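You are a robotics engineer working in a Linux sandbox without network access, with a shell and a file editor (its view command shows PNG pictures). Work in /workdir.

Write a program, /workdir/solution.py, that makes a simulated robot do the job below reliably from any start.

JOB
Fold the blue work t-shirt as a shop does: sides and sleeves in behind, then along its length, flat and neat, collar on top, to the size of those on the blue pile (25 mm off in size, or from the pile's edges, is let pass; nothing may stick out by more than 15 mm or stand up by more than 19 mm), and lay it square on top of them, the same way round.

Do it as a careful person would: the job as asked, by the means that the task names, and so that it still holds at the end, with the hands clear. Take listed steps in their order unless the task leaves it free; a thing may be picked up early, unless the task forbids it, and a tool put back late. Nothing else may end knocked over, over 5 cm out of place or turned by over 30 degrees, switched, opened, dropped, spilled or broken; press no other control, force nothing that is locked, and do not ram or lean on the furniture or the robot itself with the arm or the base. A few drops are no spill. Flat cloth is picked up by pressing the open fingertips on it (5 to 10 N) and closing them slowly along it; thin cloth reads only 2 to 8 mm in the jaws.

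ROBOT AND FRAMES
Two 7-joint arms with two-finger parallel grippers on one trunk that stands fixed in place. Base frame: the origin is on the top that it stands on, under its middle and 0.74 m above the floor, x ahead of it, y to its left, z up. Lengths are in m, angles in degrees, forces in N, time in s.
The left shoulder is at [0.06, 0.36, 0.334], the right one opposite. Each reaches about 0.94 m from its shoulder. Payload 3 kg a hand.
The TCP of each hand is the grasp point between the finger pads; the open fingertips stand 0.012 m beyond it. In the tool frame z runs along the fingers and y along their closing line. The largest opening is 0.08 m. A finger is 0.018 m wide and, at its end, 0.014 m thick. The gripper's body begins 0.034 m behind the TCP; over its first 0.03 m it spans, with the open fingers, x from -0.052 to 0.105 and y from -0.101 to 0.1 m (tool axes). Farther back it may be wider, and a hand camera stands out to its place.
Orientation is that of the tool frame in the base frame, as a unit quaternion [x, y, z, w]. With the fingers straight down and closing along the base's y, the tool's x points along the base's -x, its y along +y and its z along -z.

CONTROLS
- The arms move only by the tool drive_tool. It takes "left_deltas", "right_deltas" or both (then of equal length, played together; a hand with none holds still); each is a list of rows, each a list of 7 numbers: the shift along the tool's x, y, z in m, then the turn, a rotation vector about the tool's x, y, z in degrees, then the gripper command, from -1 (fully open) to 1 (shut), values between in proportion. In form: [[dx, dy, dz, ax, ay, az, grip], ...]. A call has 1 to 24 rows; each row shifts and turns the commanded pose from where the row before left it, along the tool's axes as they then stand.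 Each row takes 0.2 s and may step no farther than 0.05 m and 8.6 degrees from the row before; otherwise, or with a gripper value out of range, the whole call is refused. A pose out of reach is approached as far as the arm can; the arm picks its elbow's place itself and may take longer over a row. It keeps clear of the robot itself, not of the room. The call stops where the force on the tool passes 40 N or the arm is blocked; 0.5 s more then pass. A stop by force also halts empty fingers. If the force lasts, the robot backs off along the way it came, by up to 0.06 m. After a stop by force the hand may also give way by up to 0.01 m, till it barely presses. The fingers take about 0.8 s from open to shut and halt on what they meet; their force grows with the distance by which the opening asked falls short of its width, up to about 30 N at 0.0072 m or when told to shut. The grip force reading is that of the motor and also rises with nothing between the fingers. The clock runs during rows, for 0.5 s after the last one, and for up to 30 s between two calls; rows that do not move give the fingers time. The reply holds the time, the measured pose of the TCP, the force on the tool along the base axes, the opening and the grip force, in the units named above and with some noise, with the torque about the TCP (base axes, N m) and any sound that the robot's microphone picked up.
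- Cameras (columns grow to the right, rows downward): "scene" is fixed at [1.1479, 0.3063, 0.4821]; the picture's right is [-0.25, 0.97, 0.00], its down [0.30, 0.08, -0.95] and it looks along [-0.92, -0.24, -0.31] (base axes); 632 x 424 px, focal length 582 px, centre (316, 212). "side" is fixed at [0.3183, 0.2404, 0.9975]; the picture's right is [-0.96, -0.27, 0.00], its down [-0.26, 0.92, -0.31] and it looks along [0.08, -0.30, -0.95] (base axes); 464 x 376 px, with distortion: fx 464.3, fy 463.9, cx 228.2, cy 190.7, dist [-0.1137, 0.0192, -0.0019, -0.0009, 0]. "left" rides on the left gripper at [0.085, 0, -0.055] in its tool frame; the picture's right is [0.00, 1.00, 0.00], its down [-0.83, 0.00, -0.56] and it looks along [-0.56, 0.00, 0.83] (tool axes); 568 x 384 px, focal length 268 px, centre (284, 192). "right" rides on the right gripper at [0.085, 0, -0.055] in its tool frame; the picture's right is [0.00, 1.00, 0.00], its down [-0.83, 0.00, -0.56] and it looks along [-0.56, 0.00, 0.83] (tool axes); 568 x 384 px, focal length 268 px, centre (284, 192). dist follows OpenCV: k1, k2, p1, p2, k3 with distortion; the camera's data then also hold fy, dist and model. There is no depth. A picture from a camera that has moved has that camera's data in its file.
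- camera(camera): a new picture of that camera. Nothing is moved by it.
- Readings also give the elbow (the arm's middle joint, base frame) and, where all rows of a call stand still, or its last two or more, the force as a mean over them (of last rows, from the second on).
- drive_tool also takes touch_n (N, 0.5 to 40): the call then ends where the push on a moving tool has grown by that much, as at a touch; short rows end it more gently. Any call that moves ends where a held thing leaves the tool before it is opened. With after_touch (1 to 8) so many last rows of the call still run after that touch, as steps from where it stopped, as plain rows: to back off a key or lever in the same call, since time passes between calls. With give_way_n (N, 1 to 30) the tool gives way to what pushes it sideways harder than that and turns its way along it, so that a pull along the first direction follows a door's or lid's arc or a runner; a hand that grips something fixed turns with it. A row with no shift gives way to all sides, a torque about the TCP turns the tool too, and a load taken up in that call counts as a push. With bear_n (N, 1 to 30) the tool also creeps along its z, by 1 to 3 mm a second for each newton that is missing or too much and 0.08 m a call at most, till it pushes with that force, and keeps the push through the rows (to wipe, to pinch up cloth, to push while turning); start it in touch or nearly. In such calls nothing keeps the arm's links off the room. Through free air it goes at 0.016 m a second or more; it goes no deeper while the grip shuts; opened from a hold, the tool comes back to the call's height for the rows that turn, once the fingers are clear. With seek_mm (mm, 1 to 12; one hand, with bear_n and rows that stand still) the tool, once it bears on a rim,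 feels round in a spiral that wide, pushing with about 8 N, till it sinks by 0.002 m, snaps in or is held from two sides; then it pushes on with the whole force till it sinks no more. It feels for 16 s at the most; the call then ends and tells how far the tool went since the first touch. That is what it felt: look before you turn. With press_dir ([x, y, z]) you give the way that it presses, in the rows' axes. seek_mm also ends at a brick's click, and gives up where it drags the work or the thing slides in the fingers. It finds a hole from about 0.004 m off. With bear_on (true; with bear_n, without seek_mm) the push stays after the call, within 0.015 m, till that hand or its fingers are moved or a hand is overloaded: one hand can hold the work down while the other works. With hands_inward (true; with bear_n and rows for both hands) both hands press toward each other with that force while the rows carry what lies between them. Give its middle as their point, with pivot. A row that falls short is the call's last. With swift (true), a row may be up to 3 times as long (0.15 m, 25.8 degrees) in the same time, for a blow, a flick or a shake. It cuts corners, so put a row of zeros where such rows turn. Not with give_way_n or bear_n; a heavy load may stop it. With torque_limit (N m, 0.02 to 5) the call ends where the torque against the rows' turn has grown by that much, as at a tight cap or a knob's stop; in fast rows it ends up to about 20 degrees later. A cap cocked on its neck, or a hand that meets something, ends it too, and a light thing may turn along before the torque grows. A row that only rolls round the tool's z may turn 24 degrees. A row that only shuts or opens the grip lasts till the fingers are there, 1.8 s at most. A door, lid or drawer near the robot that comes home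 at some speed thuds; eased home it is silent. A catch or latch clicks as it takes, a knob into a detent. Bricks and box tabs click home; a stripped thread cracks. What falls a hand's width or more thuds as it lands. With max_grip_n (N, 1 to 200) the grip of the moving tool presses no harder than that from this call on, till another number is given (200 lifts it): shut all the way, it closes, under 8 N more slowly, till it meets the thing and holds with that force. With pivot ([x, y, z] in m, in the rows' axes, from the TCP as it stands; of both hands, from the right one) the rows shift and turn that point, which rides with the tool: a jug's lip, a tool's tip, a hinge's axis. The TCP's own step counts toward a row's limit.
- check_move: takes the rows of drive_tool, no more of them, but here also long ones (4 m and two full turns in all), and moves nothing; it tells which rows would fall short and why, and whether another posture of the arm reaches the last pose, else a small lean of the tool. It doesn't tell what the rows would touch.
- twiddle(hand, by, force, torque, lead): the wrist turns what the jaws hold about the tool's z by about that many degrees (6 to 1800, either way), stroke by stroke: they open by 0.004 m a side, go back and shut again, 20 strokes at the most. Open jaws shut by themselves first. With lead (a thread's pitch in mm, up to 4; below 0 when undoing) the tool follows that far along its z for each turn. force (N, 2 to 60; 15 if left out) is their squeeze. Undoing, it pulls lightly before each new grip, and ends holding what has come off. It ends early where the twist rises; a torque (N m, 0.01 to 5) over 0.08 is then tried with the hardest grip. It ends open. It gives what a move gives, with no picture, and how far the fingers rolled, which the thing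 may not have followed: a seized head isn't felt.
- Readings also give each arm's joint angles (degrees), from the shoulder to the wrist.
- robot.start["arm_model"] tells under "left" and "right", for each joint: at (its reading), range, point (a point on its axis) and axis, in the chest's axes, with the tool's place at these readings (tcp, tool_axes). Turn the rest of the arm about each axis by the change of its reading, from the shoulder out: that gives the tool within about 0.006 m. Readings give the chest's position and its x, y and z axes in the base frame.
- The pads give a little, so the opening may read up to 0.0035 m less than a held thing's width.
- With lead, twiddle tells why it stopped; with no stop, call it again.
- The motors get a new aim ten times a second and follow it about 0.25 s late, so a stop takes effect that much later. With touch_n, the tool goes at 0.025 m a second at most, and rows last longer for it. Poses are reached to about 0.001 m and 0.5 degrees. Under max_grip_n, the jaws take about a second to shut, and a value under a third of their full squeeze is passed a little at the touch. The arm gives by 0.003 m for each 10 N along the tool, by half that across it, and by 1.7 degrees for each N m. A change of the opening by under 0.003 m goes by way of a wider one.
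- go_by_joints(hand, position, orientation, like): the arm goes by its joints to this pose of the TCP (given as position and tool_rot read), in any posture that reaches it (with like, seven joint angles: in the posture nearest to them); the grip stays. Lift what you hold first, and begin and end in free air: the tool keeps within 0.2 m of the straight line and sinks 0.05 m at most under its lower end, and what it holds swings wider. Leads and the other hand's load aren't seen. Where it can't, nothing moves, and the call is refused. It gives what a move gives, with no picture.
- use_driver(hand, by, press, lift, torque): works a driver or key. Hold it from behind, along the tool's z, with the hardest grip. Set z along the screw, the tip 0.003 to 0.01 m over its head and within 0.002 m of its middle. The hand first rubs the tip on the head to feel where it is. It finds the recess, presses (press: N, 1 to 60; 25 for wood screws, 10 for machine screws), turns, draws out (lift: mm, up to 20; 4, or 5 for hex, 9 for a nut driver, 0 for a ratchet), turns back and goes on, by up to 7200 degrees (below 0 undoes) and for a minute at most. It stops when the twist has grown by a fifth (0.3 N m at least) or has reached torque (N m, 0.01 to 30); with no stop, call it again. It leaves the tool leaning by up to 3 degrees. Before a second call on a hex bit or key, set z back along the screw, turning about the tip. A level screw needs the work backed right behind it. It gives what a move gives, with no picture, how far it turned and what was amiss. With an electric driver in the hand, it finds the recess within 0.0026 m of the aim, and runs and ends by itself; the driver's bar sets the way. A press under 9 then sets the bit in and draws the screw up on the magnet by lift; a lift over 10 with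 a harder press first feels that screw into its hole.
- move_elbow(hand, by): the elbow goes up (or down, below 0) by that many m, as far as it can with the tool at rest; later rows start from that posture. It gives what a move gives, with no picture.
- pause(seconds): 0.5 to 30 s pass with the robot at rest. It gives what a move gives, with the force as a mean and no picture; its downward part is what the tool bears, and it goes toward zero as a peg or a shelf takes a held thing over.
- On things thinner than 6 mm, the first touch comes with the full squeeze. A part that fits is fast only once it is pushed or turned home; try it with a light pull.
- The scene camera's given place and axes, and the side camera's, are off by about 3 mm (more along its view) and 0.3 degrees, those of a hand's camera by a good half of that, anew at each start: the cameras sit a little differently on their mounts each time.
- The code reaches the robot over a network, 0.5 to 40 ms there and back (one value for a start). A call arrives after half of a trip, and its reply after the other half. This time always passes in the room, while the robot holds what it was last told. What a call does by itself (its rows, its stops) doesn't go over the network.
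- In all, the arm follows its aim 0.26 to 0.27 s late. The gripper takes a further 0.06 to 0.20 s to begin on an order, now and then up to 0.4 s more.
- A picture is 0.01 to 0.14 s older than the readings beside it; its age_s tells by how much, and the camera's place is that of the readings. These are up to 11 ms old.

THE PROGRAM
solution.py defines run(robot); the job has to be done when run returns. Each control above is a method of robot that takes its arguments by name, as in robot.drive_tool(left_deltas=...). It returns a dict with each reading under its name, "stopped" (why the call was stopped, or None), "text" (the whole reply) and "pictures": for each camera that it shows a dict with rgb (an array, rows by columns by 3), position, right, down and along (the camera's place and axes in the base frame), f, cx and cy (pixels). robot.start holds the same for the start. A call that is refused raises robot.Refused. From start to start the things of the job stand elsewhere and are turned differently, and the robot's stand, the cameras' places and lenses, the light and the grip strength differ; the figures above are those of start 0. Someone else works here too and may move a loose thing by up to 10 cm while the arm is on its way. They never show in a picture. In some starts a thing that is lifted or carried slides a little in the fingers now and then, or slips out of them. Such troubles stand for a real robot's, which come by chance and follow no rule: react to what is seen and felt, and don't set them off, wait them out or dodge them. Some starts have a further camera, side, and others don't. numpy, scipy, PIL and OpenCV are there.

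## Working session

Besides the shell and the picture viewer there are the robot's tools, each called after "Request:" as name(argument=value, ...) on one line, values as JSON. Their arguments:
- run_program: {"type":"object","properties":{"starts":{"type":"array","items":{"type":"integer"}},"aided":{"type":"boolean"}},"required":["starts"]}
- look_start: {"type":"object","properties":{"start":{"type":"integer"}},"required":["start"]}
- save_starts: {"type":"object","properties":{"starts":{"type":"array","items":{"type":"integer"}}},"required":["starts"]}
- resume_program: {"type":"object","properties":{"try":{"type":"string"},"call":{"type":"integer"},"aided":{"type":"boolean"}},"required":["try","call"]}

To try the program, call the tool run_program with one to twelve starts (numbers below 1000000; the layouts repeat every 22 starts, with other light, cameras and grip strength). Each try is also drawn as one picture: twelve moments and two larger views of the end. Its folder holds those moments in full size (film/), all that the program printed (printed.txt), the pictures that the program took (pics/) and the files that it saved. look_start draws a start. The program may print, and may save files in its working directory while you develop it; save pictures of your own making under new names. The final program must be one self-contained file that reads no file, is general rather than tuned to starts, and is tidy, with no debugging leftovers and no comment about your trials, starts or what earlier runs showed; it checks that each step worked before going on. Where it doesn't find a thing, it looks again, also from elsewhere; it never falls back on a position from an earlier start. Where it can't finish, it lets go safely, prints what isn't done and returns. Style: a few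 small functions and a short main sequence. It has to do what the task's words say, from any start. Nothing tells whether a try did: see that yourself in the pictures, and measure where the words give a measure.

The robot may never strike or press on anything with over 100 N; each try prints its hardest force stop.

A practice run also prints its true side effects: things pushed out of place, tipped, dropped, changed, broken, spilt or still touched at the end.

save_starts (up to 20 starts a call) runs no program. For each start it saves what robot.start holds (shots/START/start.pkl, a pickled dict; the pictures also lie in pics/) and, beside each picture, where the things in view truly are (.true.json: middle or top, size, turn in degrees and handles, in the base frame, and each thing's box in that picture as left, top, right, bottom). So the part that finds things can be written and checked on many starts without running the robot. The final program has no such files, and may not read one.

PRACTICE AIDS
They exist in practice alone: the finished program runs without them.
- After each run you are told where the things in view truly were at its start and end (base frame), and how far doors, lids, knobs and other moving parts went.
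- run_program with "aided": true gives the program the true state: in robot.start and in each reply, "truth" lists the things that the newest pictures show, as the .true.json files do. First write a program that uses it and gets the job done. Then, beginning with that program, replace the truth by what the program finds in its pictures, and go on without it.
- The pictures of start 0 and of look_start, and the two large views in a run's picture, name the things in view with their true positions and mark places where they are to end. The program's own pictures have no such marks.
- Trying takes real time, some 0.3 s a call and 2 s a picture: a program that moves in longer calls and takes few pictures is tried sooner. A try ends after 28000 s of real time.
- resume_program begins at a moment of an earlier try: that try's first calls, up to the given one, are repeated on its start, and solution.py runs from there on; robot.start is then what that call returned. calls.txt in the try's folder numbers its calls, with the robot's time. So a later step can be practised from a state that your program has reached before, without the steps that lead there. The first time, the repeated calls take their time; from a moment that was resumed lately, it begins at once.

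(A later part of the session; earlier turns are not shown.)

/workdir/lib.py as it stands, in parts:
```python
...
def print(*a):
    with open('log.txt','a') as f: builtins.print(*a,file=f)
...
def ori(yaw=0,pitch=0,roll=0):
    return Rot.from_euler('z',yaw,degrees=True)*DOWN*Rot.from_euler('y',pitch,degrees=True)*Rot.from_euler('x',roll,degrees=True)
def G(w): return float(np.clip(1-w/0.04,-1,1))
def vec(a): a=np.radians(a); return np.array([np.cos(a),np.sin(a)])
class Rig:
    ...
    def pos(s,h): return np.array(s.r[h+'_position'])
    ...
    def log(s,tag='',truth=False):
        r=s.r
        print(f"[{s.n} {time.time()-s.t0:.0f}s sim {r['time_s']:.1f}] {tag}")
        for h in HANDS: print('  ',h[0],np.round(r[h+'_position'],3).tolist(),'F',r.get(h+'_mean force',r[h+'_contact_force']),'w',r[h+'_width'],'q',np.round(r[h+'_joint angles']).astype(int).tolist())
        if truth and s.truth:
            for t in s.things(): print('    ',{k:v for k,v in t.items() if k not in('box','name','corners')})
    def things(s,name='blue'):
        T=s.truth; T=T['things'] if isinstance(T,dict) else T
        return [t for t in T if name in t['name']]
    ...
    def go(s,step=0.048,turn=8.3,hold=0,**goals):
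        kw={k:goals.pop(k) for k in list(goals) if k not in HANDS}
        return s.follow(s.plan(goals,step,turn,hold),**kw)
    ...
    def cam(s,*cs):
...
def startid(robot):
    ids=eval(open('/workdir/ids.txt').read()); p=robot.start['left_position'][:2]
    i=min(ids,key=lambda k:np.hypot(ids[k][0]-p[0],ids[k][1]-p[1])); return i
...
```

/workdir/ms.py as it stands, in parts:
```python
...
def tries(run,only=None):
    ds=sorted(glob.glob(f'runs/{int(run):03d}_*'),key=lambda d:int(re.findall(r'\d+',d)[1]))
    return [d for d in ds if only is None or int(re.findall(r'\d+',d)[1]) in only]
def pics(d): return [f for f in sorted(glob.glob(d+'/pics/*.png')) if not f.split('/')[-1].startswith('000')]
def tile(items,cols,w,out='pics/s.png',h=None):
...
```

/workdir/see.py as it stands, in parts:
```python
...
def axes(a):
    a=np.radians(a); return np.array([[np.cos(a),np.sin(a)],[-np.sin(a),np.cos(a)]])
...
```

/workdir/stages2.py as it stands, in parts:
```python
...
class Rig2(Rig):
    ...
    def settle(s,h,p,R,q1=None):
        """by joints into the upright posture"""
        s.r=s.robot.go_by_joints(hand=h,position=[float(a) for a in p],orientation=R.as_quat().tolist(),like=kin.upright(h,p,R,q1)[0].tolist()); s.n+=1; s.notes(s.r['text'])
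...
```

```bash
cd /workdir && for s in 0 1 2 3 4 6 7 8 9 10; do echo "== $s"; grep -v '^   r \|  pic\|^  File\|^    [a-z~^]\|Trace' runs/017_start$s/log.txt | cut -c1-200; done
```

```text
== 0
{'side': 0, 's': 0.11, 'R': None, 'w': 0}
pile [([0.305, 0.6, 0.029], 96.0), ([0.291, 0.588, 0.009], 94.0)]
[4 5s sim 5.2] down
   l [0.521, 0.714, 0.021] F [0.0, 0.0, -0.4] w 0.0 q [-32, 46, -2, 96, -13, 63, -21]
[5 9s sim 7.2] pushed
   l [0.426, 0.709, 0.025] F [6.7, 0.0, 12.4] w 0.0 q [-34, 35, -5, 117, -16, 52, -22]
pile [([0.249, 0.57, 0.009], 99.0), ([0.255, 0.579, 0.029], 102.0)]
    ! 7 stopped in row 3 (left hand): the force on the tool passed its limit at 40 N (the readings are from after the stop); the commanded pose is now the measured one
[7 11s sim 8.2] stopped
   l [0.415, 0.709, 0.026] F [0.7, 1.6, 1.6] w 0.0 q [-36, 34, -4, 118, -17, 52, -22]
           ~~~~~~~~^^^^^^^^^^^^^^^^^^^^^^^^^^^^^^^^^^^
                      ^^^^^^^^^^^^^
stages2.Abort

== 1
{'side': 90, 's': 0.15, 'R': None, 'w': 0}
pile [([0.267, 0.69, 0.029], 104.0), ([0.255, 0.679, 0.009], 101.0)]
[4 6s sim 5.5] down
   l [0.366, 0.899, 0.019] F [-0.1, -0.4, 0.7] w 0.0005 q [-64, 51, -1, 86, 19, 67, 25]
[5 9s sim 7.4] pushed
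   l [0.384, 0.803, 0.022] F [0.4, 3.8, 7.7] w 0.0005 q [-60, 40, 2, 108, 21, 55, 26]
pile [([0.246, 0.64, 0.009], 93.0), ([0.256, 0.642, 0.029], 94.0)]
[7 13s sim 8.9] pushed
   l [0.396, 0.742, 0.022] F [-2.8, 2.9, 9.1] w 0.0005 q [-57, 35, 3, 118, 24, 50, 28]
pile [([0.236, 0.613, 0.009], 84.0), ([0.246, 0.603, 0.029], 84.0)]
pile [([0.245, 0.601, 0.029], 84.0), ([0.235, 0.612, 0.009], 83.0)]
== 2
{'side': 0, 's': 0.0, 'R': None, 'w': 0.08}
pile [([0.201, 0.612, 0.029], 91.0), ([0.184, 0.607, 0.009], 88.0)]
[4 5s sim 4.9] down
   l [0.423, 0.599, 0.02] F [0.5, 0.4, 0.8] w 0.0799 q [-28, 29, -1, 130, -18, 47, -16]
    ! 5 stopped in row 7 (left hand): the force on the tool passed its limit at 40 N (the readings are from after the stop); the commanded pose is now the measured one
[5 8s sim 6.7] stopped
   l [0.341, 0.601, 0.024] F [-0.4, -0.1, -0.3] w 0.0799 q [-30, 22, -5, 143, -23, 40, -16]
           ~~~~~~~~^^^^^^^^^^^^^^^^^^^^^^^^^^^^^^^^^^^
                      ^^^^^^^^^^^^^
stages2.Abort

== 3
{'side': 0, 's': 0.08, 'R': 0.3, 'w': 0.08}
pile [([0.234, 0.637, 0.029], 100.0), ([0.22, 0.622, 0.009], 98.0)]
[4 5s sim 5.5] down
   l [0.446, 0.735, 0.018] F [0.3, -0.3, 0.1] w 0.0798 q [-38, 40, -2, 108, -15, 57, -21]
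    ! 5 stopped in row 11 (left hand): the force on the tool passed its limit at 40 N (the readings are from after the stop); the commanded pose is now the measured one
[5 12s sim 8.1] stopped
   l [0.302, 0.757, 0.031] F [-0.6, 0.1, 1.9] w 0.0797 q [-46, 30, -8, 126, -14, 48, -19]
           ~~~~~~~~^^^^^^^^^^^^^^^^^^^^^^^^^^^^^^^^^^^
                      ^^^^^^^^^^^^^
stages2.Abort

== 4
{'side': 90, 's': 0.12, 'R': 0.15, 'w': 0.08}
pile [([0.314, 0.7, 0.029], 82.0), ([0.298, 0.701, 0.009], 79.0)]
[4 6s sim 6.0] down
   l [0.453, 0.868, 0.022] F [-0.7, -0.8, -0.4] w 0.0801 q [-54, 57, -2, 74, 13, 75, 17]
[5 11s sim 8.4] pushed
   l [0.463, 0.727, 0.023] F [-0.3, 5.9, 10.4] w 0.0795 q [-46, 42, 2, 103, 7, 62, 10]
pile [([0.292, 0.65, 0.029], 61.0), ([0.283, 0.65, 0.009], 60.0)]
    ! 7 stopped in row 4 (left hand): the force on the tool passed its limit at 40 N (the readings are from after the stop); the commanded pose is now the measured one
[7 14s sim 9.7] stopped
   l [0.462, 0.7, 0.023] F [-0.7, -0.2, -0.3] w 0.0797 q [-45, 40, 3, 108, 5, 60, 8]
           ~~~~~~~~^^^^^^^^^^^^^^^^^^^^^^^^^^^^^^^^^^^
                      ^^^^^^^^^^^^^
stages2.Abort

== 6
{'side': 0, 's': 0.09, 'R': 0.15, 'w': 0.08}
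pile [([0.306, 0.607, 0.029], 96.0), ([0.292, 0.595, 0.009], 93.0)]
[4 5s sim 5.7] down
   l [0.526, 0.698, 0.021] F [0.0, -0.6, 1.1] w 0.0799 q [-31, 45, -1, 98, -14, 63, -20]
    ! 5 stopped in row 5 (left hand): the force on the tool passed its limit at 40 N (the readings are from after the stop); the commanded pose is now the measured one
[5 8s sim 7.2] stopped
   l [0.473, 0.702, 0.022] F [-0.8, -0.2, -0.4] w 0.0799 q [-33, 40, -3, 108, -14, 58, -20]
           ~~~~~~~~^^^^^^^^^^^^^^^^^^^^^^^^^^^^^^^^^^^
                      ^^^^^^^^^^^^^
stages2.Abort

== 7
{'side': 0, 's': 0.05, 'R': None, 'w': 0}
pile [([0.258, 0.623, 0.029], 105.0), ([0.246, 0.613, 0.009], 102.0)]
[4 5s sim 5.3] down
   l [0.469, 0.711, 0.02] F [-0.5, -0.4, 0.7] w 0.0001 q [-36, 41, -1, 106, -12, 59, -16]
    ! 5 stopped in row 7 (left hand): the force on the tool passed its limit at 40 N (the readings are from after the stop); the commanded pose is now the measured one
[5 10s sim 7.5] stopped
   l [0.379, 0.695, 0.027] F [2.6, 1.2, -0.5] w 0.0001 q [-40, 30, -2, 125, -16, 50, -17]
           ~~~~~~~~^^^^^^^^^^^^^^^^^^^^^^^^^^^^^^^^^^^
                      ^^^^^^^^^^^^^
stages2.Abort

== 8
{'side': 90, 's': 0.12, 'R': 0.3, 'w': 0.08}
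pile [([0.289, 0.683, 0.029], 87.0), ([0.273, 0.684, 0.009], 84.0)]
[4 6s sim 5.7] down
   l [0.413, 0.865, 0.02] F [-0.2, -0.6, 0.1] w 0.0799 q [-57, 52, -1, 84, 14, 70, 18]
    ! 5 stopped in row 6 (left hand): the force on the tool passed its limit at 40 N (the readings are from after the stop); the commanded pose is now the measured one
[5 9s sim 7.4] stopped
   l [0.415, 0.795, 0.023] F [0.0, -0.5, -0.2] w 0.0799 q [-54, 43, 0, 101, 14, 62, 16]
           ~~~~~~~~^^^^^^^^^^^^^^^^^^^^^^^^^^^^^^^^^^^
                      ^^^^^^^^^^^^^
stages2.Abort

== 9
{'press': 8}
pile [([0.235, 0.641, 0.029], 94.0), ([0.22, 0.632, 0.009], 92.0)]
[4 6s sim 5.8] touch
   l [0.269, 0.682, 0.051] F [0.4, -0.2, 0.4] w 0.0799 q [-40, 14, -13, 157, 16, 10, -69]
    ! 5 stopped in row 3 (left hand): the force on the tool passed its limit at 40 N (the readings are from after the stop); the commanded pose is now the measured one
[5 9s sim 6.8] stopped
   l [0.271, 0.69, 0.051] F [0.2, -0.4, 0.7] w 0.0799 q [-41, 14, -13, 156, 16, 11, -69]
           ~~~~~~~~^^^^^^^^^^^^^^^^^^^^^^^^^^^^^^^^^^^
                      ^^^^^^^^^^^^^
stages2.Abort

== 10
{'press': 3}
pile [([0.257, 0.619, 0.029], 89.0), ([0.24, 0.617, 0.009], 87.0)]
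[4 6s sim 5.7] touch
   l [0.289, 0.666, 0.051] F [0.7, 0.1, 0.4] w 0.08 q [-40, 13, -10, 157, 14, 10, -63]
    ! 5 stopped in row 4 (left hand): the force on the tool passed its limit at 40 N (the readings are from after the stop); the commanded pose is now the measured one
[5 10s sim 6.8] stopped
   l [0.29, 0.686, 0.051] F [-0.6, 0.4, 0.6] w 0.08 q [-41, 15, -11, 154, 14, 12, -65]
           ~~~~~~~~^^^^^^^^^^^^^^^^^^^^^^^^^^^^^^^^^^^
                      ^^^^^^^^^^^^^
stages2.Abort
```

View /workdir/runs/017_start3/film.png

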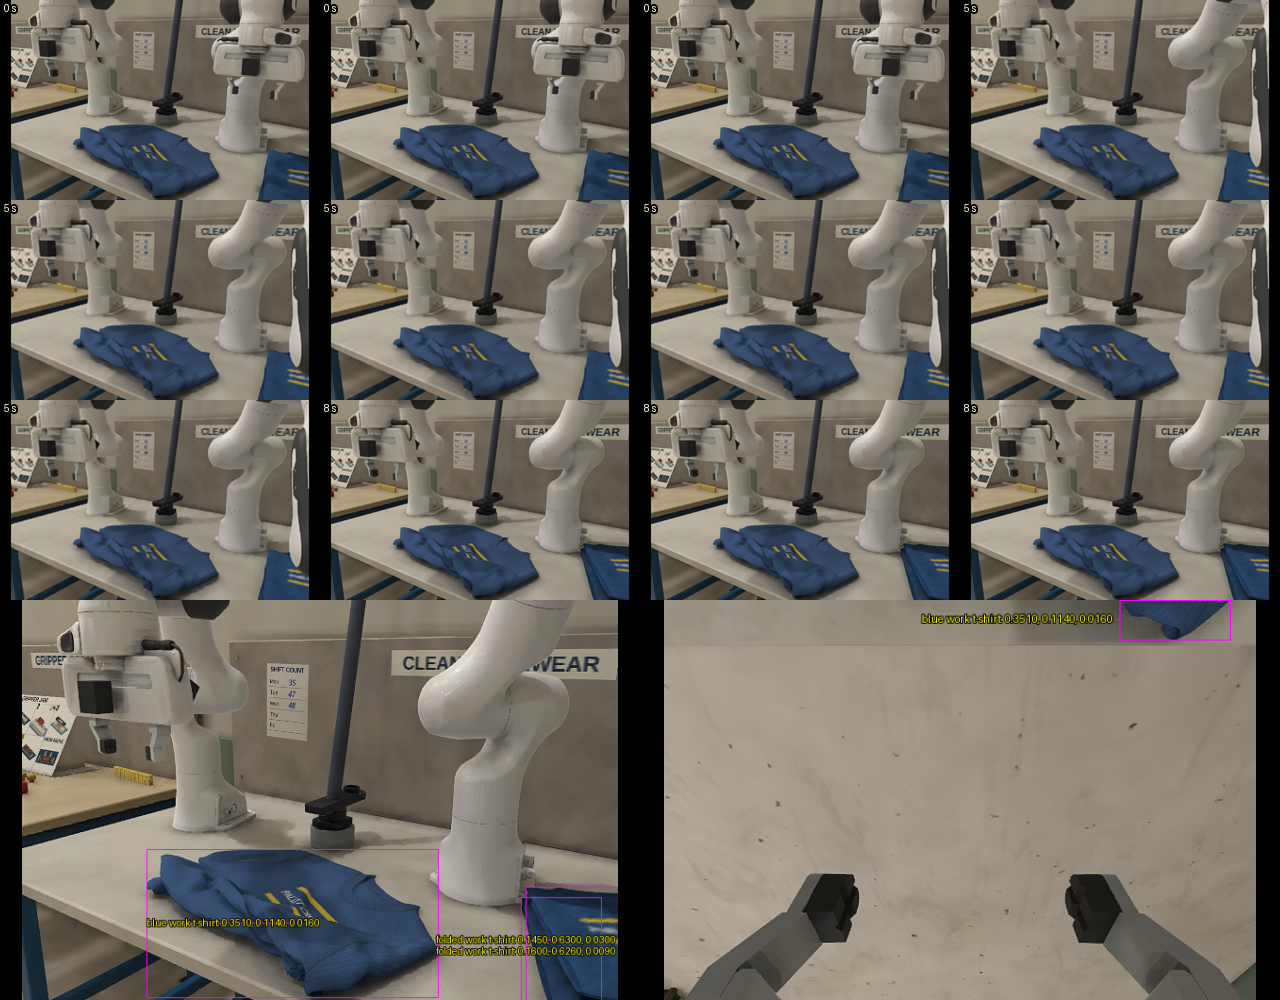

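```bash
cd /workdir && cat > exp14.py <<'E'
import sys,traceback; sys.path.insert(0,'/workdir')
from stages3 import *
VAR={0:dict(side=0,s=0.11,R=None,w=0,l=0,z=0.016),1:dict(side=90,s=0.15,R=None,w=0,l=0,z=0.016),2:dict(side=0,s=0.0,R=None,w=0.08,l=15,z=0.0165),3:dict(side=0,s=0.08,R=0.3,w=0.08,l=0,z=0.016),
     4:dict(side=90,s=0.12,R=0.15,w=0.08,l=0,z=0.016),6:dict(side=0,s=0.09,R=0.15,w=0.08,l=0,z=0.016),7:dict(side=0,s=0.05,R=None,w=0,l=-10,z=0.016),8:dict(side=90,s=0.12,R=0.3,w=0.08,l=15,z=0.0165),
     9:dict(side=90,s=0.12,R=0.2,w=0.08,l=28,z=0.016),10:dict(side=0,s=0.0,R=None,w=0.08,l=0,z=0.02),11:dict(side=0,s=0.0,R=None,w=0.08,l=20,z=0.018,bear=1.5),14:dict(side=90,s=0.12,R=0.2,w=0.08,l=-10,z=0.017)}
def pile(g):
    p=g.cam('left'); T=sorted(g.things('folded'),key=lambda t:-t['centre'][2]); print('pile',[(t['centre'],t['yaw']) for t in T]); return T
def run(robot):
    g=Rig2(robot); V=VAR[startid(robot)]; print(V)
    try:
        g.settle('left',[0.36,0.65,0.42],LOOK); T=pile(g); c=np.array(T[-1]['centre'][:2]); a=T[-1]['yaw']-90
        half=0.186 if V['side']==0 else 0.143; sg=1 if V['side']==0 else -1
        b=a+V['side']; n=vec(b); t=vec(b+90)*sg; p=c+(half+0.012)*n+V['s']*t; z=V['z']
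        def at(p,b,z): return (P3(p,z),ori(b,V['l']),G(V['w']) if V['w'] else 1)
        g.settle('left',*at(p+0.05*n,b,0.15)[:2]); g.go(left=[at(p+0.04*n,b,0.1),at(p+0.04*n,b,0.035)]); g.go(step=0.015,left=[at(p+0.04*n,b,z),at(p+0.02*n,b,z)]); g.log('down')
        for k in range(4):
            if V['R'] is None: W=[at(p-0.03*k*n,b,z),at(p-0.03*(k+1)*n,b,z)]
            else:
                o=c-V['R']*t; W=[at(o+(p-o)@axes(sg*d),b+sg*d,z) for d in np.linspace(10*k,10*k+10,3)]
            g.go(step=0.015,hold=0,left=W,**({'bear_n':V['bear']} if 'bear' in V else {})); g.log('pushed'); pile(g)
        g.go(left=[(g.pos('left')+P3(0.02*n,0.1),)]); g.settle('left',[0.36,0.65,0.42],LOOK); pile(g); g.cam('scene')
    except Exception: print(traceback.format_exc())
E
cp exp14.py solution.py
```

```text
(no output)
```

Request:
run_program(starts=[0,1,2,3,4,6,7,8,9,10,11,14], aided=true)

```text
start 0: the program ran to its end; ended at 16 s after 17 calls; force stops 0; side effects: crew pile was pushed out of place; crew pile is still touched; picture: runs/018_start0/film.png
truly, at the start (base frame, m): blue work t-shirt middle [0.313, 0.057, 0.016], its own corners (two of the hem, then the upper outer ends) [[0.307, -0.207, 0.002], [0.347, 0.244, 0.002], [0.387, 0.236, 0.029], [0.187, -0.102, 0.001]], the middle of its top edge [0.14, 0.18, 0.002], 45% lying open; folded work t-shirt middle [0.305, 0.6, 0.029], turned 96.0 degrees; folded work t-shirt middle [0.291, 0.588, 0.009], turned 94.0 degrees
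truly, at the end (base frame, m): blue work t-shirt middle [0.313, 0.057, 0.016], its own corners (two of the hem, then the upper outer ends) [[0.307, -0.207, 0.002], [0.347, 0.244, 0.002], [0.387, 0.236, 0.029], [0.187, -0.102, 0.001]], the middle of its top edge [0.14, 0.18, 0.002], 45% lying open; folded work t-shirt middle [0.21, 0.596, 0.021], turned 117.0 degrees; folded work t-shirt middle [0.2, 0.555, 0.009], turned 107.0 degrees

start 1: the program ran to its end; ended at 17 s after 17 calls; force stops 0; side effects: crew pile was pushed out of place; picture: runs/018_start1/film.png
truly, at the start (base frame, m): blue work t-shirt middle [0.343, 0.13, 0.016], its own corners (two of the hem, then the upper outer ends) [[0.287, -0.128, 0.002], [0.412, 0.307, 0.002], [0.45, 0.292, 0.029], [0.19, -0.001, 0.001]], the middle of its top edge [0.197, 0.284, 0.002], 45% lying open; folded work t-shirt middle [0.267, 0.69, 0.029], turned 104.0 degrees; folded work t-shirt middle [0.255, 0.679, 0.009], turned 101.0 degrees
truly, at the end (base frame, m): blue work t-shirt middle [0.343, 0.13, 0.016], its own corners (two of the hem, then the upper outer ends) [[0.287, -0.128, 0.002], [0.412, 0.307, 0.002], [0.45, 0.292, 0.029], [0.19, -0.001, 0.001]], the middle of its top edge [0.197, 0.284, 0.002], 45% lying open; folded work t-shirt middle [0.24, 0.61, 0.029], turned 80.0 degrees; folded work t-shirt middle [0.231, 0.619, 0.009], turned 81.0 degrees

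start 2: the program ran to its end; ended at 12 s after 12 calls; force stops 1, the hardest at 40 N; side effects: crew pile was pushed out of place; picture: runs/018_start2/film.png
truly, at the start (base frame, m): blue work t-shirt middle [0.349, 0.15, 0.016], its own corners (two of the hem, then the upper outer ends) [[0.364, -0.114, 0.002], [0.367, 0.339, 0.002], [0.408, 0.335, 0.029], [0.237, -0.018, 0.001]], the middle of its top edge [0.166, 0.258, 0.002], 45% lying open; folded work t-shirt middle [0.201, 0.612, 0.029], turned 91.0 degrees; folded work t-shirt middle [0.184, 0.607, 0.009], turned 88.0 degrees
truly, at the end (base frame, m): blue work t-shirt middle [0.349, 0.15, 0.016], its own corners (two of the hem, then the upper outer ends) [[0.364, -0.114, 0.002], [0.367, 0.339, 0.002], [0.408, 0.335, 0.029], [0.237, -0.018, 0.001]], the middle of its top edge [0.166, 0.258, 0.002], 45% lying open; folded work t-shirt middle [0.09, 0.618, 0.029], turned 90.0 degrees; folded work t-shirt middle [0.076, 0.615, 0.009], turned 87.0 degrees

start 3: the program ran to its end; ended at 13 s after 10 calls; force stops 1, the hardest at 40 N; side effects: crew pile was pushed out of place; crew pile is still touched; picture: runs/018_start3/film.png
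truly, at the start (base frame, m): blue work t-shirt middle [0.351, 0.114, 0.016], its own corners (two of the hem, then the upper outer ends) [[0.356, -0.15, 0.002], [0.377, 0.302, 0.002], [0.417, 0.297, 0.029], [0.232, -0.05, 0.001]], the middle of its top edge [0.173, 0.229, 0.002], 45% lying open; folded work t-shirt middle [0.234, 0.637, 0.029], turned 100.0 degrees; folded work t-shirt middle [0.22, 0.622, 0.009], turned 98.0 degrees
truly, at the end (base frame, m): blue work t-shirt middle [0.351, 0.114, 0.016], its own corners (two of the hem, then the upper outer ends) [[0.356, -0.15, 0.002], [0.377, 0.302, 0.002], [0.417, 0.297, 0.029], [0.232, -0.05, 0.001]], the middle of its top edge [0.173, 0.229, 0.002], 45% lying open; folded work t-shirt middle [0.056, 0.63, 0.024], turned 128.0 degrees; folded work t-shirt middle [0.07, 0.587, 0.009], turned 124.0 degrees

start 4: the program ran to its end; ended at 19 s after 17 calls; force stops 0; side effects: crew pile was pushed out of place; picture: runs/018_start4/film.png
truly, at the start (base frame, m): blue work t-shirt middle [0.348, 0.133, 0.016], its own corners (two of the hem, then the upper outer ends) [[0.319, -0.129, 0.002], [0.399, 0.317, 0.002], [0.438, 0.306, 0.029], [0.209, -0.014, 0.001]], the middle of its top edge [0.187, 0.271, 0.002], 45% lying open; folded work t-shirt middle [0.314, 0.7, 0.029], turned 82.0 degrees; folded work t-shirt middle [0.298, 0.701, 0.009], turned 79.0 degrees
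truly, at the end (base frame, m): blue work t-shirt middle [0.348, 0.133, 0.016], its own corners (two of the hem, then the upper outer ends) [[0.319, -0.129, 0.002], [0.399, 0.317, 0.002], [0.438, 0.306, 0.029], [0.209, -0.014, 0.001]], the middle of its top edge [0.187, 0.271, 0.002], 45% lying open; folded work t-shirt middle [0.244, 0.62, 0.029], turned 39.0 degrees; folded work t-shirt middle [0.243, 0.625, 0.009], turned 40.0 degrees

start 6: the program ran to its end; ended at 19 s after 17 calls; force stops 0; side effects: crew pile was pushed out of place; crew pile was pushed out of place; crew pile is still touched; picture: runs/018_start6/film.png
truly, at the start (base frame, m): blue work t-shirt middle [0.4, 0.058, 0.016], its own corners (two of the hem, then the upper outer ends) [[0.431, -0.204, 0.002], [0.407, 0.248, 0.002], [0.447, 0.246, 0.029], [0.298, -0.117, 0.001]], the middle of its top edge [0.211, 0.155, 0.002], 45% lying open; folded work t-shirt middle [0.306, 0.607, 0.029], turned 96.0 degrees; folded work t-shirt middle [0.292, 0.595, 0.009], turned 93.0 degrees
truly, at the end (base frame, m): blue work t-shirt middle [0.4, 0.058, 0.016], its own corners (two of the hem, then the upper outer ends) [[0.431, -0.204, 0.002], [0.407, 0.248, 0.002], [0.447, 0.246, 0.029], [0.298, -0.117, 0.001]], the middle of its top edge [0.211, 0.155, 0.002], 45% lying open; folded work t-shirt middle [0.191, 0.607, 0.017], turned 128.0 degrees

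start 7: the program ran to its end; ended at 13 s after 12 calls; force stops 1, the hardest at 40 N; side effects: crew pile was pushed out of place; crew pile is still touched; picture: runs/018_start7/film.png
truly, at the start (base frame, m): blue work t-shirt middle [0.356, 0.062, 0.016], its own corners (two of the hem, then the upper outer ends) [[0.352, -0.202, 0.002], [0.388, 0.249, 0.002], [0.428, 0.242, 0.029], [0.231, -0.097, 0.001]], the middle of its top edge [0.182, 0.184, 0.002], 45% lying open; folded work t-shirt middle [0.258, 0.623, 0.029], turned 105.0 degrees; folded work t-shirt middle [0.246, 0.613, 0.009], turned 102.0 degrees
truly, at the end (base frame, m): blue work t-shirt middle [0.356, 0.062, 0.016], its own corners (two of the hem, then the upper outer ends) [[0.352, -0.202, 0.002], [0.388, 0.249, 0.002], [0.428, 0.242, 0.029], [0.231, -0.097, 0.001]], the middle of its top edge [0.182, 0.184, 0.002], 45% lying open; folded work t-shirt middle [0.15, 0.583, 0.009], turned 107.0 degrees; folded work t-shirt middle [0.152, 0.59, 0.029], turned 111.0 degrees

start 8: the program ran to its end; ended at 19 s after 17 calls; force stops 0; side effects: crew pile was pushed out of place; crew pile is still touched; picture: runs/018_start8/film.png
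truly, at the start (base frame, m): blue work t-shirt middle [0.357, 0.101, 0.016], its own corners (two of the hem, then the upper outer ends) [[0.377, -0.162, 0.002], [0.372, 0.29, 0.002], [0.412, 0.287, 0.029], [0.248, -0.069, 0.001]], the middle of its top edge [0.172, 0.206, 0.002], 45% lying open; folded work t-shirt middle [0.289, 0.683, 0.029], turned 87.0 degrees; folded work t-shirt middle [0.273, 0.684, 0.009], turned 84.0 degrees
truly, at the end (base frame, m): blue work t-shirt middle [0.356, 0.101, 0.016], its own corners (two of the hem, then the upper outer ends) [[0.377, -0.162, 0.002], [0.371, 0.29, 0.002], [0.412, 0.287, 0.029], [0.248, -0.069, 0.001]], the middle of its top edge [0.172, 0.206, 0.002], 45% lying open; folded work t-shirt middle [0.194, 0.513, 0.027], turned 41.0 degrees

start 9: the program ran to its end; ended at 10 s after 8 calls; force stops 1, the hardest at 40 N; side effects: crew pile was pushed out of place; picture: runs/018_start9/film.png
truly, at the start (base frame, m): blue work t-shirt middle [0.353, 0.101, 0.016], its own corners (two of the hem, then the upper outer ends) [[0.381, -0.161, 0.002], [0.362, 0.291, 0.002], [0.403, 0.289, 0.029], [0.248, -0.072, 0.001]], the middle of its top edge [0.165, 0.201, 0.002], 45% lying open; folded work t-shirt middle [0.235, 0.641, 0.029], turned 94.0 degrees; folded work t-shirt middle [0.22, 0.632, 0.009], turned 92.0 degrees
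truly, at the end (base frame, m): blue work t-shirt middle [0.353, 0.101, 0.016], its own corners (two of the hem, then the upper outer ends) [[0.381, -0.161, 0.002], [0.362, 0.291, 0.002], [0.403, 0.289, 0.029], [0.248, -0.072, 0.001]], the middle of its top edge [0.165, 0.201, 0.002], 45% lying open; folded work t-shirt middle [0.224, 0.579, 0.029], turned 78.0 degrees; folded work t-shirt middle [0.211, 0.578, 0.009], turned 76.0 degrees

start 10: the program ran to its end; ended at 17 s after 17 calls; force stops 0; side effects: crew pile was pushed out of place; picture: runs/018_start10/film.png
truly, at the start (base frame, m): blue work t-shirt middle [0.36, 0.021, 0.016], its own corners (two of the hem, then the upper outer ends) [[0.341, -0.243, 0.002], [0.402, 0.206, 0.002], [0.442, 0.196, 0.029], [0.227, -0.132, 0.001]], the middle of its top edge [0.192, 0.151, 0.002], 45% lying open; folded work t-shirt middle [0.257, 0.619, 0.029], turned 89.0 degrees; folded work t-shirt middle [0.24, 0.617, 0.009], turned 87.0 degrees
truly, at the end (base frame, m): blue work t-shirt middle [0.36, 0.021, 0.016], its own corners (two of the hem, then the upper outer ends) [[0.341, -0.243, 0.002], [0.402, 0.206, 0.002], [0.442, 0.196, 0.029], [0.227, -0.132, 0.001]], the middle of its top edge [0.192, 0.151, 0.002], 45% lying open

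start 11: the program ran to its end; ended at 16 s after 17 calls; force stops 0; side effects: crew pile was pushed out of place; picture: runs/018_start11/film.png
truly, at the start (base frame, m): blue work t-shirt middle [0.338, 0.137, 0.016], its own corners (two of the hem, then the upper outer ends) [[0.342, -0.127, 0.002], [0.364, 0.325, 0.002], [0.405, 0.319, 0.029], [0.219, -0.027, 0.001]], the middle of its top edge [0.16, 0.253, 0.002], 45% lying open; folded work t-shirt middle [0.202, 0.625, 0.029], turned 92.0 degrees; folded work t-shirt middle [0.185, 0.619, 0.009], turned 89.0 degrees
truly, at the end (base frame, m): blue work t-shirt middle [0.338, 0.137, 0.016], its own corners (two of the hem, then the upper outer ends) [[0.342, -0.127, 0.002], [0.364, 0.325, 0.002], [0.405, 0.319, 0.029], [0.219, -0.027, 0.001]], the middle of its top edge [0.16, 0.253, 0.002], 45% lying open

start 14: the program ran to its end; ended at 19 s after 17 calls; force stops 0; side effects: crew pile was pushed out of place; picture: runs/018_start14/film.png
truly, at the start (base frame, m): blue work t-shirt middle [0.356, 0.118, 0.016], its own corners (two of the hem, then the upper outer ends) [[0.35, -0.146, 0.002], [0.39, 0.305, 0.002], [0.429, 0.297, 0.029], [0.23, -0.041, 0.001]], the middle of its top edge [0.182, 0.241, 0.002], 45% lying open; folded work t-shirt middle [0.303, 0.689, 0.029], turned 97.0 degrees; folded work t-shirt middle [0.289, 0.676, 0.009], turned 95.0 degrees
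truly, at the end (base frame, m): blue work t-shirt middle [0.352, 0.117, 0.016], its own corners (two of the hem, then the upper outer ends) [[0.35, -0.146, 0.002], [0.382, 0.299, 0.002], [0.421, 0.299, 0.029], [0.23, -0.041, 0.001]], the middle of its top edge [0.181, 0.24, 0.002], 43% lying open; folded work t-shirt middle [0.256, 0.544, 0.029], turned 54.0 degrees; folded work t-shirt middle [0.254, 0.547, 0.009], turned 55.0 degrees
```

```bash
cd /workdir && for s in 0 1 2 3 4 6 7 8 9 10 11 14; do echo "== $s"; grep -v '^   r \|  pic\|^  File\|^    [a-z~^ ][^!]\|Trace\|^\[\|^stages\|^$' runs/018_start$s/log.txt | sed 's/ w 0.*//' | cut -c1-120; done
```

```text
== 0
{'side': 0, 's': 0.11, 'R': None, 'w': 0, 'l': 0, 'z': 0.016}
pile [([0.305, 0.6, 0.029], 96.0), ([0.291, 0.588, 0.009], 94.0)]
   l [0.502, 0.713, 0.015] F [0.5, -0.3, 0.7]
   l [0.45, 0.71, 0.016] F [1.2, 0.1, 1.1]
pile [([0.275, 0.588, 0.029], 101.0), ([0.265, 0.574, 0.009], 97.0)]
   l [0.421, 0.707, 0.016] F [0.0, 0.3, 0.3]
pile [([0.251, 0.576, 0.029], 104.0), ([0.242, 0.565, 0.009], 101.0)]
   l [0.396, 0.71, 0.018] F [10.0, 9.9, -1.0]
pile [([0.236, 0.58, 0.031], 108.0), ([0.225, 0.563, 0.009], 104.0)]
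   l [0.363, 0.706, 0.017] F [15.4, 15.7, -1.1]
pile [([0.208, 0.596, 0.019], 117.0), ([0.2, 0.555, 0.009], 107.0)]
pile [([0.21, 0.596, 0.021], 117.0), ([0.2, 0.555, 0.009], 107.0)]
== 1
{'side': 90, 's': 0.15, 'R': None, 'w': 0, 'l': 0, 'z': 0.016}
pile [([0.267, 0.69, 0.029], 104.0), ([0.255, 0.679, 0.009], 101.0)]
   l [0.369, 0.88, 0.016] F [0.6, -0.2, -0.2]
   l [0.377, 0.831, 0.017] F [-0.3, 1.9, -0.3]
pile [([0.258, 0.664, 0.029], 97.0), ([0.249, 0.656, 0.009], 97.0)]
   l [0.384, 0.8, 0.017] F [0.4, 1.0, -0.1]
pile [([0.252, 0.644, 0.029], 91.0), ([0.242, 0.643, 0.009], 91.0)]
   l [0.39, 0.771, 0.015] F [-0.2, -0.1, 0.5]
pile [([0.246, 0.626, 0.029], 86.0), ([0.235, 0.633, 0.009], 86.0)]
   l [0.396, 0.743, 0.016] F [-0.5, 0.8, -0.4]
pile [([0.24, 0.61, 0.029], 80.0), ([0.231, 0.62, 0.009], 81.0)]
pile [([0.24, 0.61, 0.029], 80.0), ([0.231, 0.619, 0.009], 81.0)]
== 2
{'side': 0, 's': 0.0, 'R': None, 'w': 0.08, 'l': 15, 'z': 0.0165}
pile [([0.201, 0.612, 0.029], 91.0), ([0.184, 0.607, 0.009], 88.0)]
   l [0.402, 0.6, 0.016] F [-0.8, -0.2, -0.4]
   l [0.352, 0.602, 0.018] F [3.0, -0.9, 3.0]
pile [([0.161, 0.617, 0.029], 90.0), ([0.146, 0.613, 0.009], 87.0)]
   l [0.325, 0.603, 0.019] F [4.3, 0.1, 6.7]
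pile [([0.133, 0.618, 0.029], 90.0), ([0.118, 0.615, 0.009], 87.0)]
   l [0.294, 0.603, 0.019] F [8.0, -1.3, 14.1]
pile [([0.102, 0.62, 0.029], 89.0), ([0.088, 0.618, 0.009], 87.0)]
    ! 12 stopped in row 3 (left hand): the force on the tool passed its limit at 40 N (the readings are from after the s
   l [0.285, 0.603, 0.019] F [-0.3, 0.1, 0.0]
== 3
{'side': 0, 's': 0.08, 'R': 0.3, 'w': 0.08, 'l': 0, 'z': 0.016}
pile [([0.234, 0.637, 0.029], 100.0), ([0.22, 0.622, 0.009], 98.0)]
   l [0.425, 0.731, 0.018] F [-0.1, -0.4, 0.7]
   l [0.332, 0.748, 0.016] F [0.5, 1.6, -0.8]
pile [([0.166, 0.627, 0.029], 108.0), ([0.16, 0.621, 0.009], 105.0)]
   l [0.261, 0.757, 0.019] F [8.1, 12.0, 1.8]
pile [([0.114, 0.626, 0.026], 115.0), ([0.115, 0.613, 0.009], 115.0)]
    ! 10 stopped in row 7 (left hand): the force on the tool passed its limit at 40 N (the readings are from after the s
   l [0.199, 0.756, 0.026] F [33.3, 4.0, 48.2]
== 4
{'side': 90, 's': 0.12, 'R': 0.15, 'w': 0.08, 'l': 0, 'z': 0.016}
pile [([0.314, 0.7, 0.029], 82.0), ([0.298, 0.701, 0.009], 79.0)]
   l [0.449, 0.851, 0.014] F [0.6, 0.2, -0.1]
   l [0.457, 0.777, 0.015] F [0.4, 0.5, -0.2]
pile [([0.299, 0.675, 0.029], 70.0), ([0.289, 0.671, 0.009], 70.0)]
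   l [0.464, 0.723, 0.017] F [1.0, 1.3, 0.4]
pile [([0.285, 0.653, 0.029], 59.0), ([0.278, 0.652, 0.009], 60.0)]
   l [0.454, 0.67, 0.016] F [2.3, 0.9, -0.7]
pile [([0.264, 0.635, 0.029], 49.0), ([0.26, 0.637, 0.009], 50.0)]
   l [0.442, 0.616, 0.014] F [-0.8, -0.8, 0.0]
pile [([0.244, 0.62, 0.029], 39.0), ([0.243, 0.625, 0.009], 40.0)]
pile [([0.244, 0.62, 0.029], 39.0), ([0.243, 0.625, 0.009], 40.0)]
== 6
{'side': 0, 's': 0.09, 'R': 0.15, 'w': 0.08, 'l': 0, 'z': 0.016}
pile [([0.306, 0.607, 0.029], 96.0), ([0.292, 0.595, 0.009], 93.0)]
   l [0.504, 0.695, 0.016] F [0.0, 0.4, -0.1]
   l [0.439, 0.724, 0.017] F [0.2, 0.0, -0.5]
pile [([0.265, 0.606, 0.029], 103.0), ([0.258, 0.595, 0.009], 100.0)]
   l [0.388, 0.744, 0.015] F [0.5, 0.3, 0.7]
pile [([0.238, 0.593, 0.029], 113.0), ([0.234, 0.591, 0.009], 110.0)]
   l [0.336, 0.757, 0.017] F [4.1, 6.2, -0.3]
pile [([0.211, 0.601, 0.024], 122.0), ([0.209, 0.584, 0.009], 118.0)]
   l [0.286, 0.761, 0.021] F [10.1, 22.1, 1.3]
pile [([0.19, 0.607, 0.014], 129.0), ([0.186, 0.57, 0.009], 126.0)]
pile [([0.191, 0.607, 0.017], 128.0)]
== 7
{'side': 0, 's': 0.05, 'R': None, 'w': 0, 'l': -10, 'z': 0.016}
pile [([0.258, 0.623, 0.029], 105.0), ([0.246, 0.613, 0.009], 102.0)]
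   l [0.45, 0.708, 0.015] F [0.3, 0.5, 0.3]
   l [0.4, 0.697, 0.018] F [1.7, 0.2, 0.9]
pile [([0.219, 0.61, 0.029], 106.0), ([0.216, 0.603, 0.009], 103.0)]
   l [0.374, 0.696, 0.018] F [12.6, 11.5, -0.1]
pile [([0.198, 0.607, 0.033], 108.0), ([0.194, 0.599, 0.009], 105.0)]
   l [0.343, 0.682, 0.019] F [14.2, 4.0, 12.8]
pile [([0.167, 0.595, 0.03], 110.0), ([0.162, 0.586, 0.009], 106.0)]
    ! 12 stopped in row 3 (left hand): the force on the tool passed its limit at 40 N (the readings are from after the s
   l [0.331, 0.681, 0.014] F [0.1, -0.9, 0.9]
== 8
{'side': 90, 's': 0.12, 'R': 0.3, 'w': 0.08, 'l': 15, 'z': 0.0165}
pile [([0.289, 0.683, 0.029], 87.0), ([0.273, 0.684, 0.009], 84.0)]
   l [0.411, 0.846, 0.017] F [0.0, -0.5, -0.2]
   l [0.422, 0.748, 0.016] F [0.1, -0.3, 0.3]
pile [([0.274, 0.634, 0.029], 74.0), ([0.262, 0.632, 0.009], 73.0)]
   l [0.42, 0.671, 0.017] F [1.0, 0.4, 0.6]
pile [([0.253, 0.587, 0.029], 63.0), ([0.244, 0.583, 0.009], 62.0)]
   l [0.406, 0.594, 0.016] F [0.1, -0.3, 0.5]
pile [([0.224, 0.544, 0.029], 51.0), ([0.218, 0.544, 0.009], 51.0)]
   l [0.382, 0.524, 0.018] F [8.4, 6.8, 0.1]
pile [([0.208, 0.518, 0.027], 41.0), ([0.19, 0.514, 0.009], 40.0)]
pile [([0.194, 0.513, 0.027], 41.0)]
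== 9
{'side': 90, 's': 0.12, 'R': 0.2, 'w': 0.08, 'l': 28, 'z': 0.016}
pile [([0.235, 0.641, 0.029], 94.0), ([0.22, 0.632, 0.009], 92.0)]
   l [0.335, 0.809, 0.015] F [-1.0, -0.6, 0.8]
   l [0.359, 0.735, 0.016] F [0.7, 0.2, -0.5]
pile [([0.23, 0.601, 0.029], 83.0), ([0.215, 0.606, 0.009], 82.0)]
    ! 8 stopped in row 5 (left hand): the force on the tool passed its limit at 40 N (the readings are from after the st
   l [0.368, 0.699, 0.015] F [-0.1, -0.6, 0.1]
== 10
{'side': 0, 's': 0.0, 'R': None, 'w': 0.08, 'l': 0, 'z': 0.02}
pile [([0.257, 0.619, 0.029], 89.0), ([0.24, 0.617, 0.009], 87.0)]
   l [0.458, 0.606, 0.021] F [-1.0, 0.5, 0.4]
   l [0.407, 0.608, 0.02] F [0.7, 0.0, 1.4]
pile [([0.213, 0.625, 0.029], 89.0), ([0.203, 0.621, 0.009], 87.0)]
   l [0.378, 0.609, 0.02] F [0.9, -0.2, 1.2]
pile [([0.184, 0.627, 0.029], 89.0), ([0.174, 0.622, 0.009], 87.0)]
   l [0.348, 0.611, 0.02] F [1.3, -0.1, 1.0]
pile [([0.154, 0.63, 0.029], 88.0), ([0.144, 0.625, 0.009], 87.0)]
   l [0.317, 0.613, 0.02] F [1.8, -0.4, 0.4]
pile [([0.123, 0.632, 0.029], 89.0), ([0.113, 0.627, 0.009], 87.0)]
pile []
== 11
{'side': 0, 's': 0.0, 'R': None, 'w': 0.08, 'l': 20, 'z': 0.018, 'bear': 1.5}
pile [([0.202, 0.625, 0.029], 92.0), ([0.185, 0.619, 0.009], 89.0)]
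   l [0.402, 0.614, 0.018] F [-0.8, 0.0, -0.1]
   l [0.354, 0.616, 0.02] F [0.1, -0.3, -0.9]
pile [([0.163, 0.628, 0.03], 91.0), ([0.148, 0.623, 0.009], 88.0)]
   l [0.325, 0.616, 0.024] F [2.3, -1.6, 1.2]
pile [([0.132, 0.626, 0.029], 91.0), ([0.122, 0.621, 0.009], 89.0)]
   l [0.296, 0.618, 0.028] F [2.3, -1.2, 2.2]
pile [([0.102, 0.627, 0.029], 92.0), ([0.1, 0.621, 0.009], 89.0)]
   l [0.269, 0.617, 0.033] F [0.6, 0.8, 1.8]
pile [([0.072, 0.629, 0.029], 91.0), ([0.085, 0.623, 0.009], 89.0)]
pile []
== 14
{'side': 90, 's': 0.12, 'R': 0.2, 'w': 0.08, 'l': -10, 'z': 0.017}
pile [([0.303, 0.689, 0.029], 97.0), ([0.289, 0.676, 0.009], 95.0)]
   l [0.393, 0.861, 0.016] F [0.5, 0.1, 0.1]
   l [0.422, 0.785, 0.017] F [0.2, 1.3, 2.0]
pile [([0.295, 0.642, 0.029], 84.0), ([0.284, 0.653, 0.009], 85.0)]
   l [0.44, 0.726, 0.017] F [-0.8, 1.4, 0.2]
pile [([0.289, 0.608, 0.029], 74.0), ([0.281, 0.613, 0.009], 75.0)]
   l [0.445, 0.664, 0.018] F [0.1, 1.7, -0.1]
pile [([0.275, 0.574, 0.029], 64.0), ([0.27, 0.575, 0.009], 65.0)]
   l [0.44, 0.602, 0.016] F [-0.1, 0.3, 0.6]
pile [([0.256, 0.544, 0.029], 54.0), ([0.254, 0.547, 0.009], 55.0)]
pile [([0.256, 0.544, 0.029], 54.0), ([0.254, 0.547, 0.009], 55.0)]
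```

```bash
cd /workdir && python3 - <<'E'
import cv2,glob,ms,numpy as np
fs=sorted(glob.glob('runs/018_start10/film/*'))+sorted(glob.glob('runs/018_start4/film/*'))
print(fs[:16])
a=cv2.imread('start0/pics/000_scene.png')
items=[('start',a[0:260,0:260]),('start L',a[0:200,420:632])]
for s,i in ((7,9),(9,12),(9,9),(10,8),(2,15),(16,9)):
    items.append((f'{s}',cv2.imread(ms.pics(ms.tries(16,[s])[0])[i])))
ms.tile(items,3,640)
E
```

```text
['runs/018_start10/film/00_0s.png', 'runs/018_start10/film/01_0s.png', 'runs/018_start10/film/02_6s.png', 'runs/018_start10/film/03_6s.png', 'runs/018_start10/film/04_11s.png', 'runs/018_start10/film/05_11s.png', 'runs/018_start10/film/06_17s.png', 'runs/018_start10/film/07_17s.png', 'runs/018_start10/film/08_17s.png', 'runs/018_start10/film/09_17s.png', 'runs/018_start10/film/10_17s.png', 'runs/018_start10/film/11_17s.png', 'runs/018_start4/film/00_0s.png', 'runs/018_start4/film/01_0s.png', 'runs/018_start4/film/02_6s.png', 'runs/018_start4/film/03_6s.png']
```

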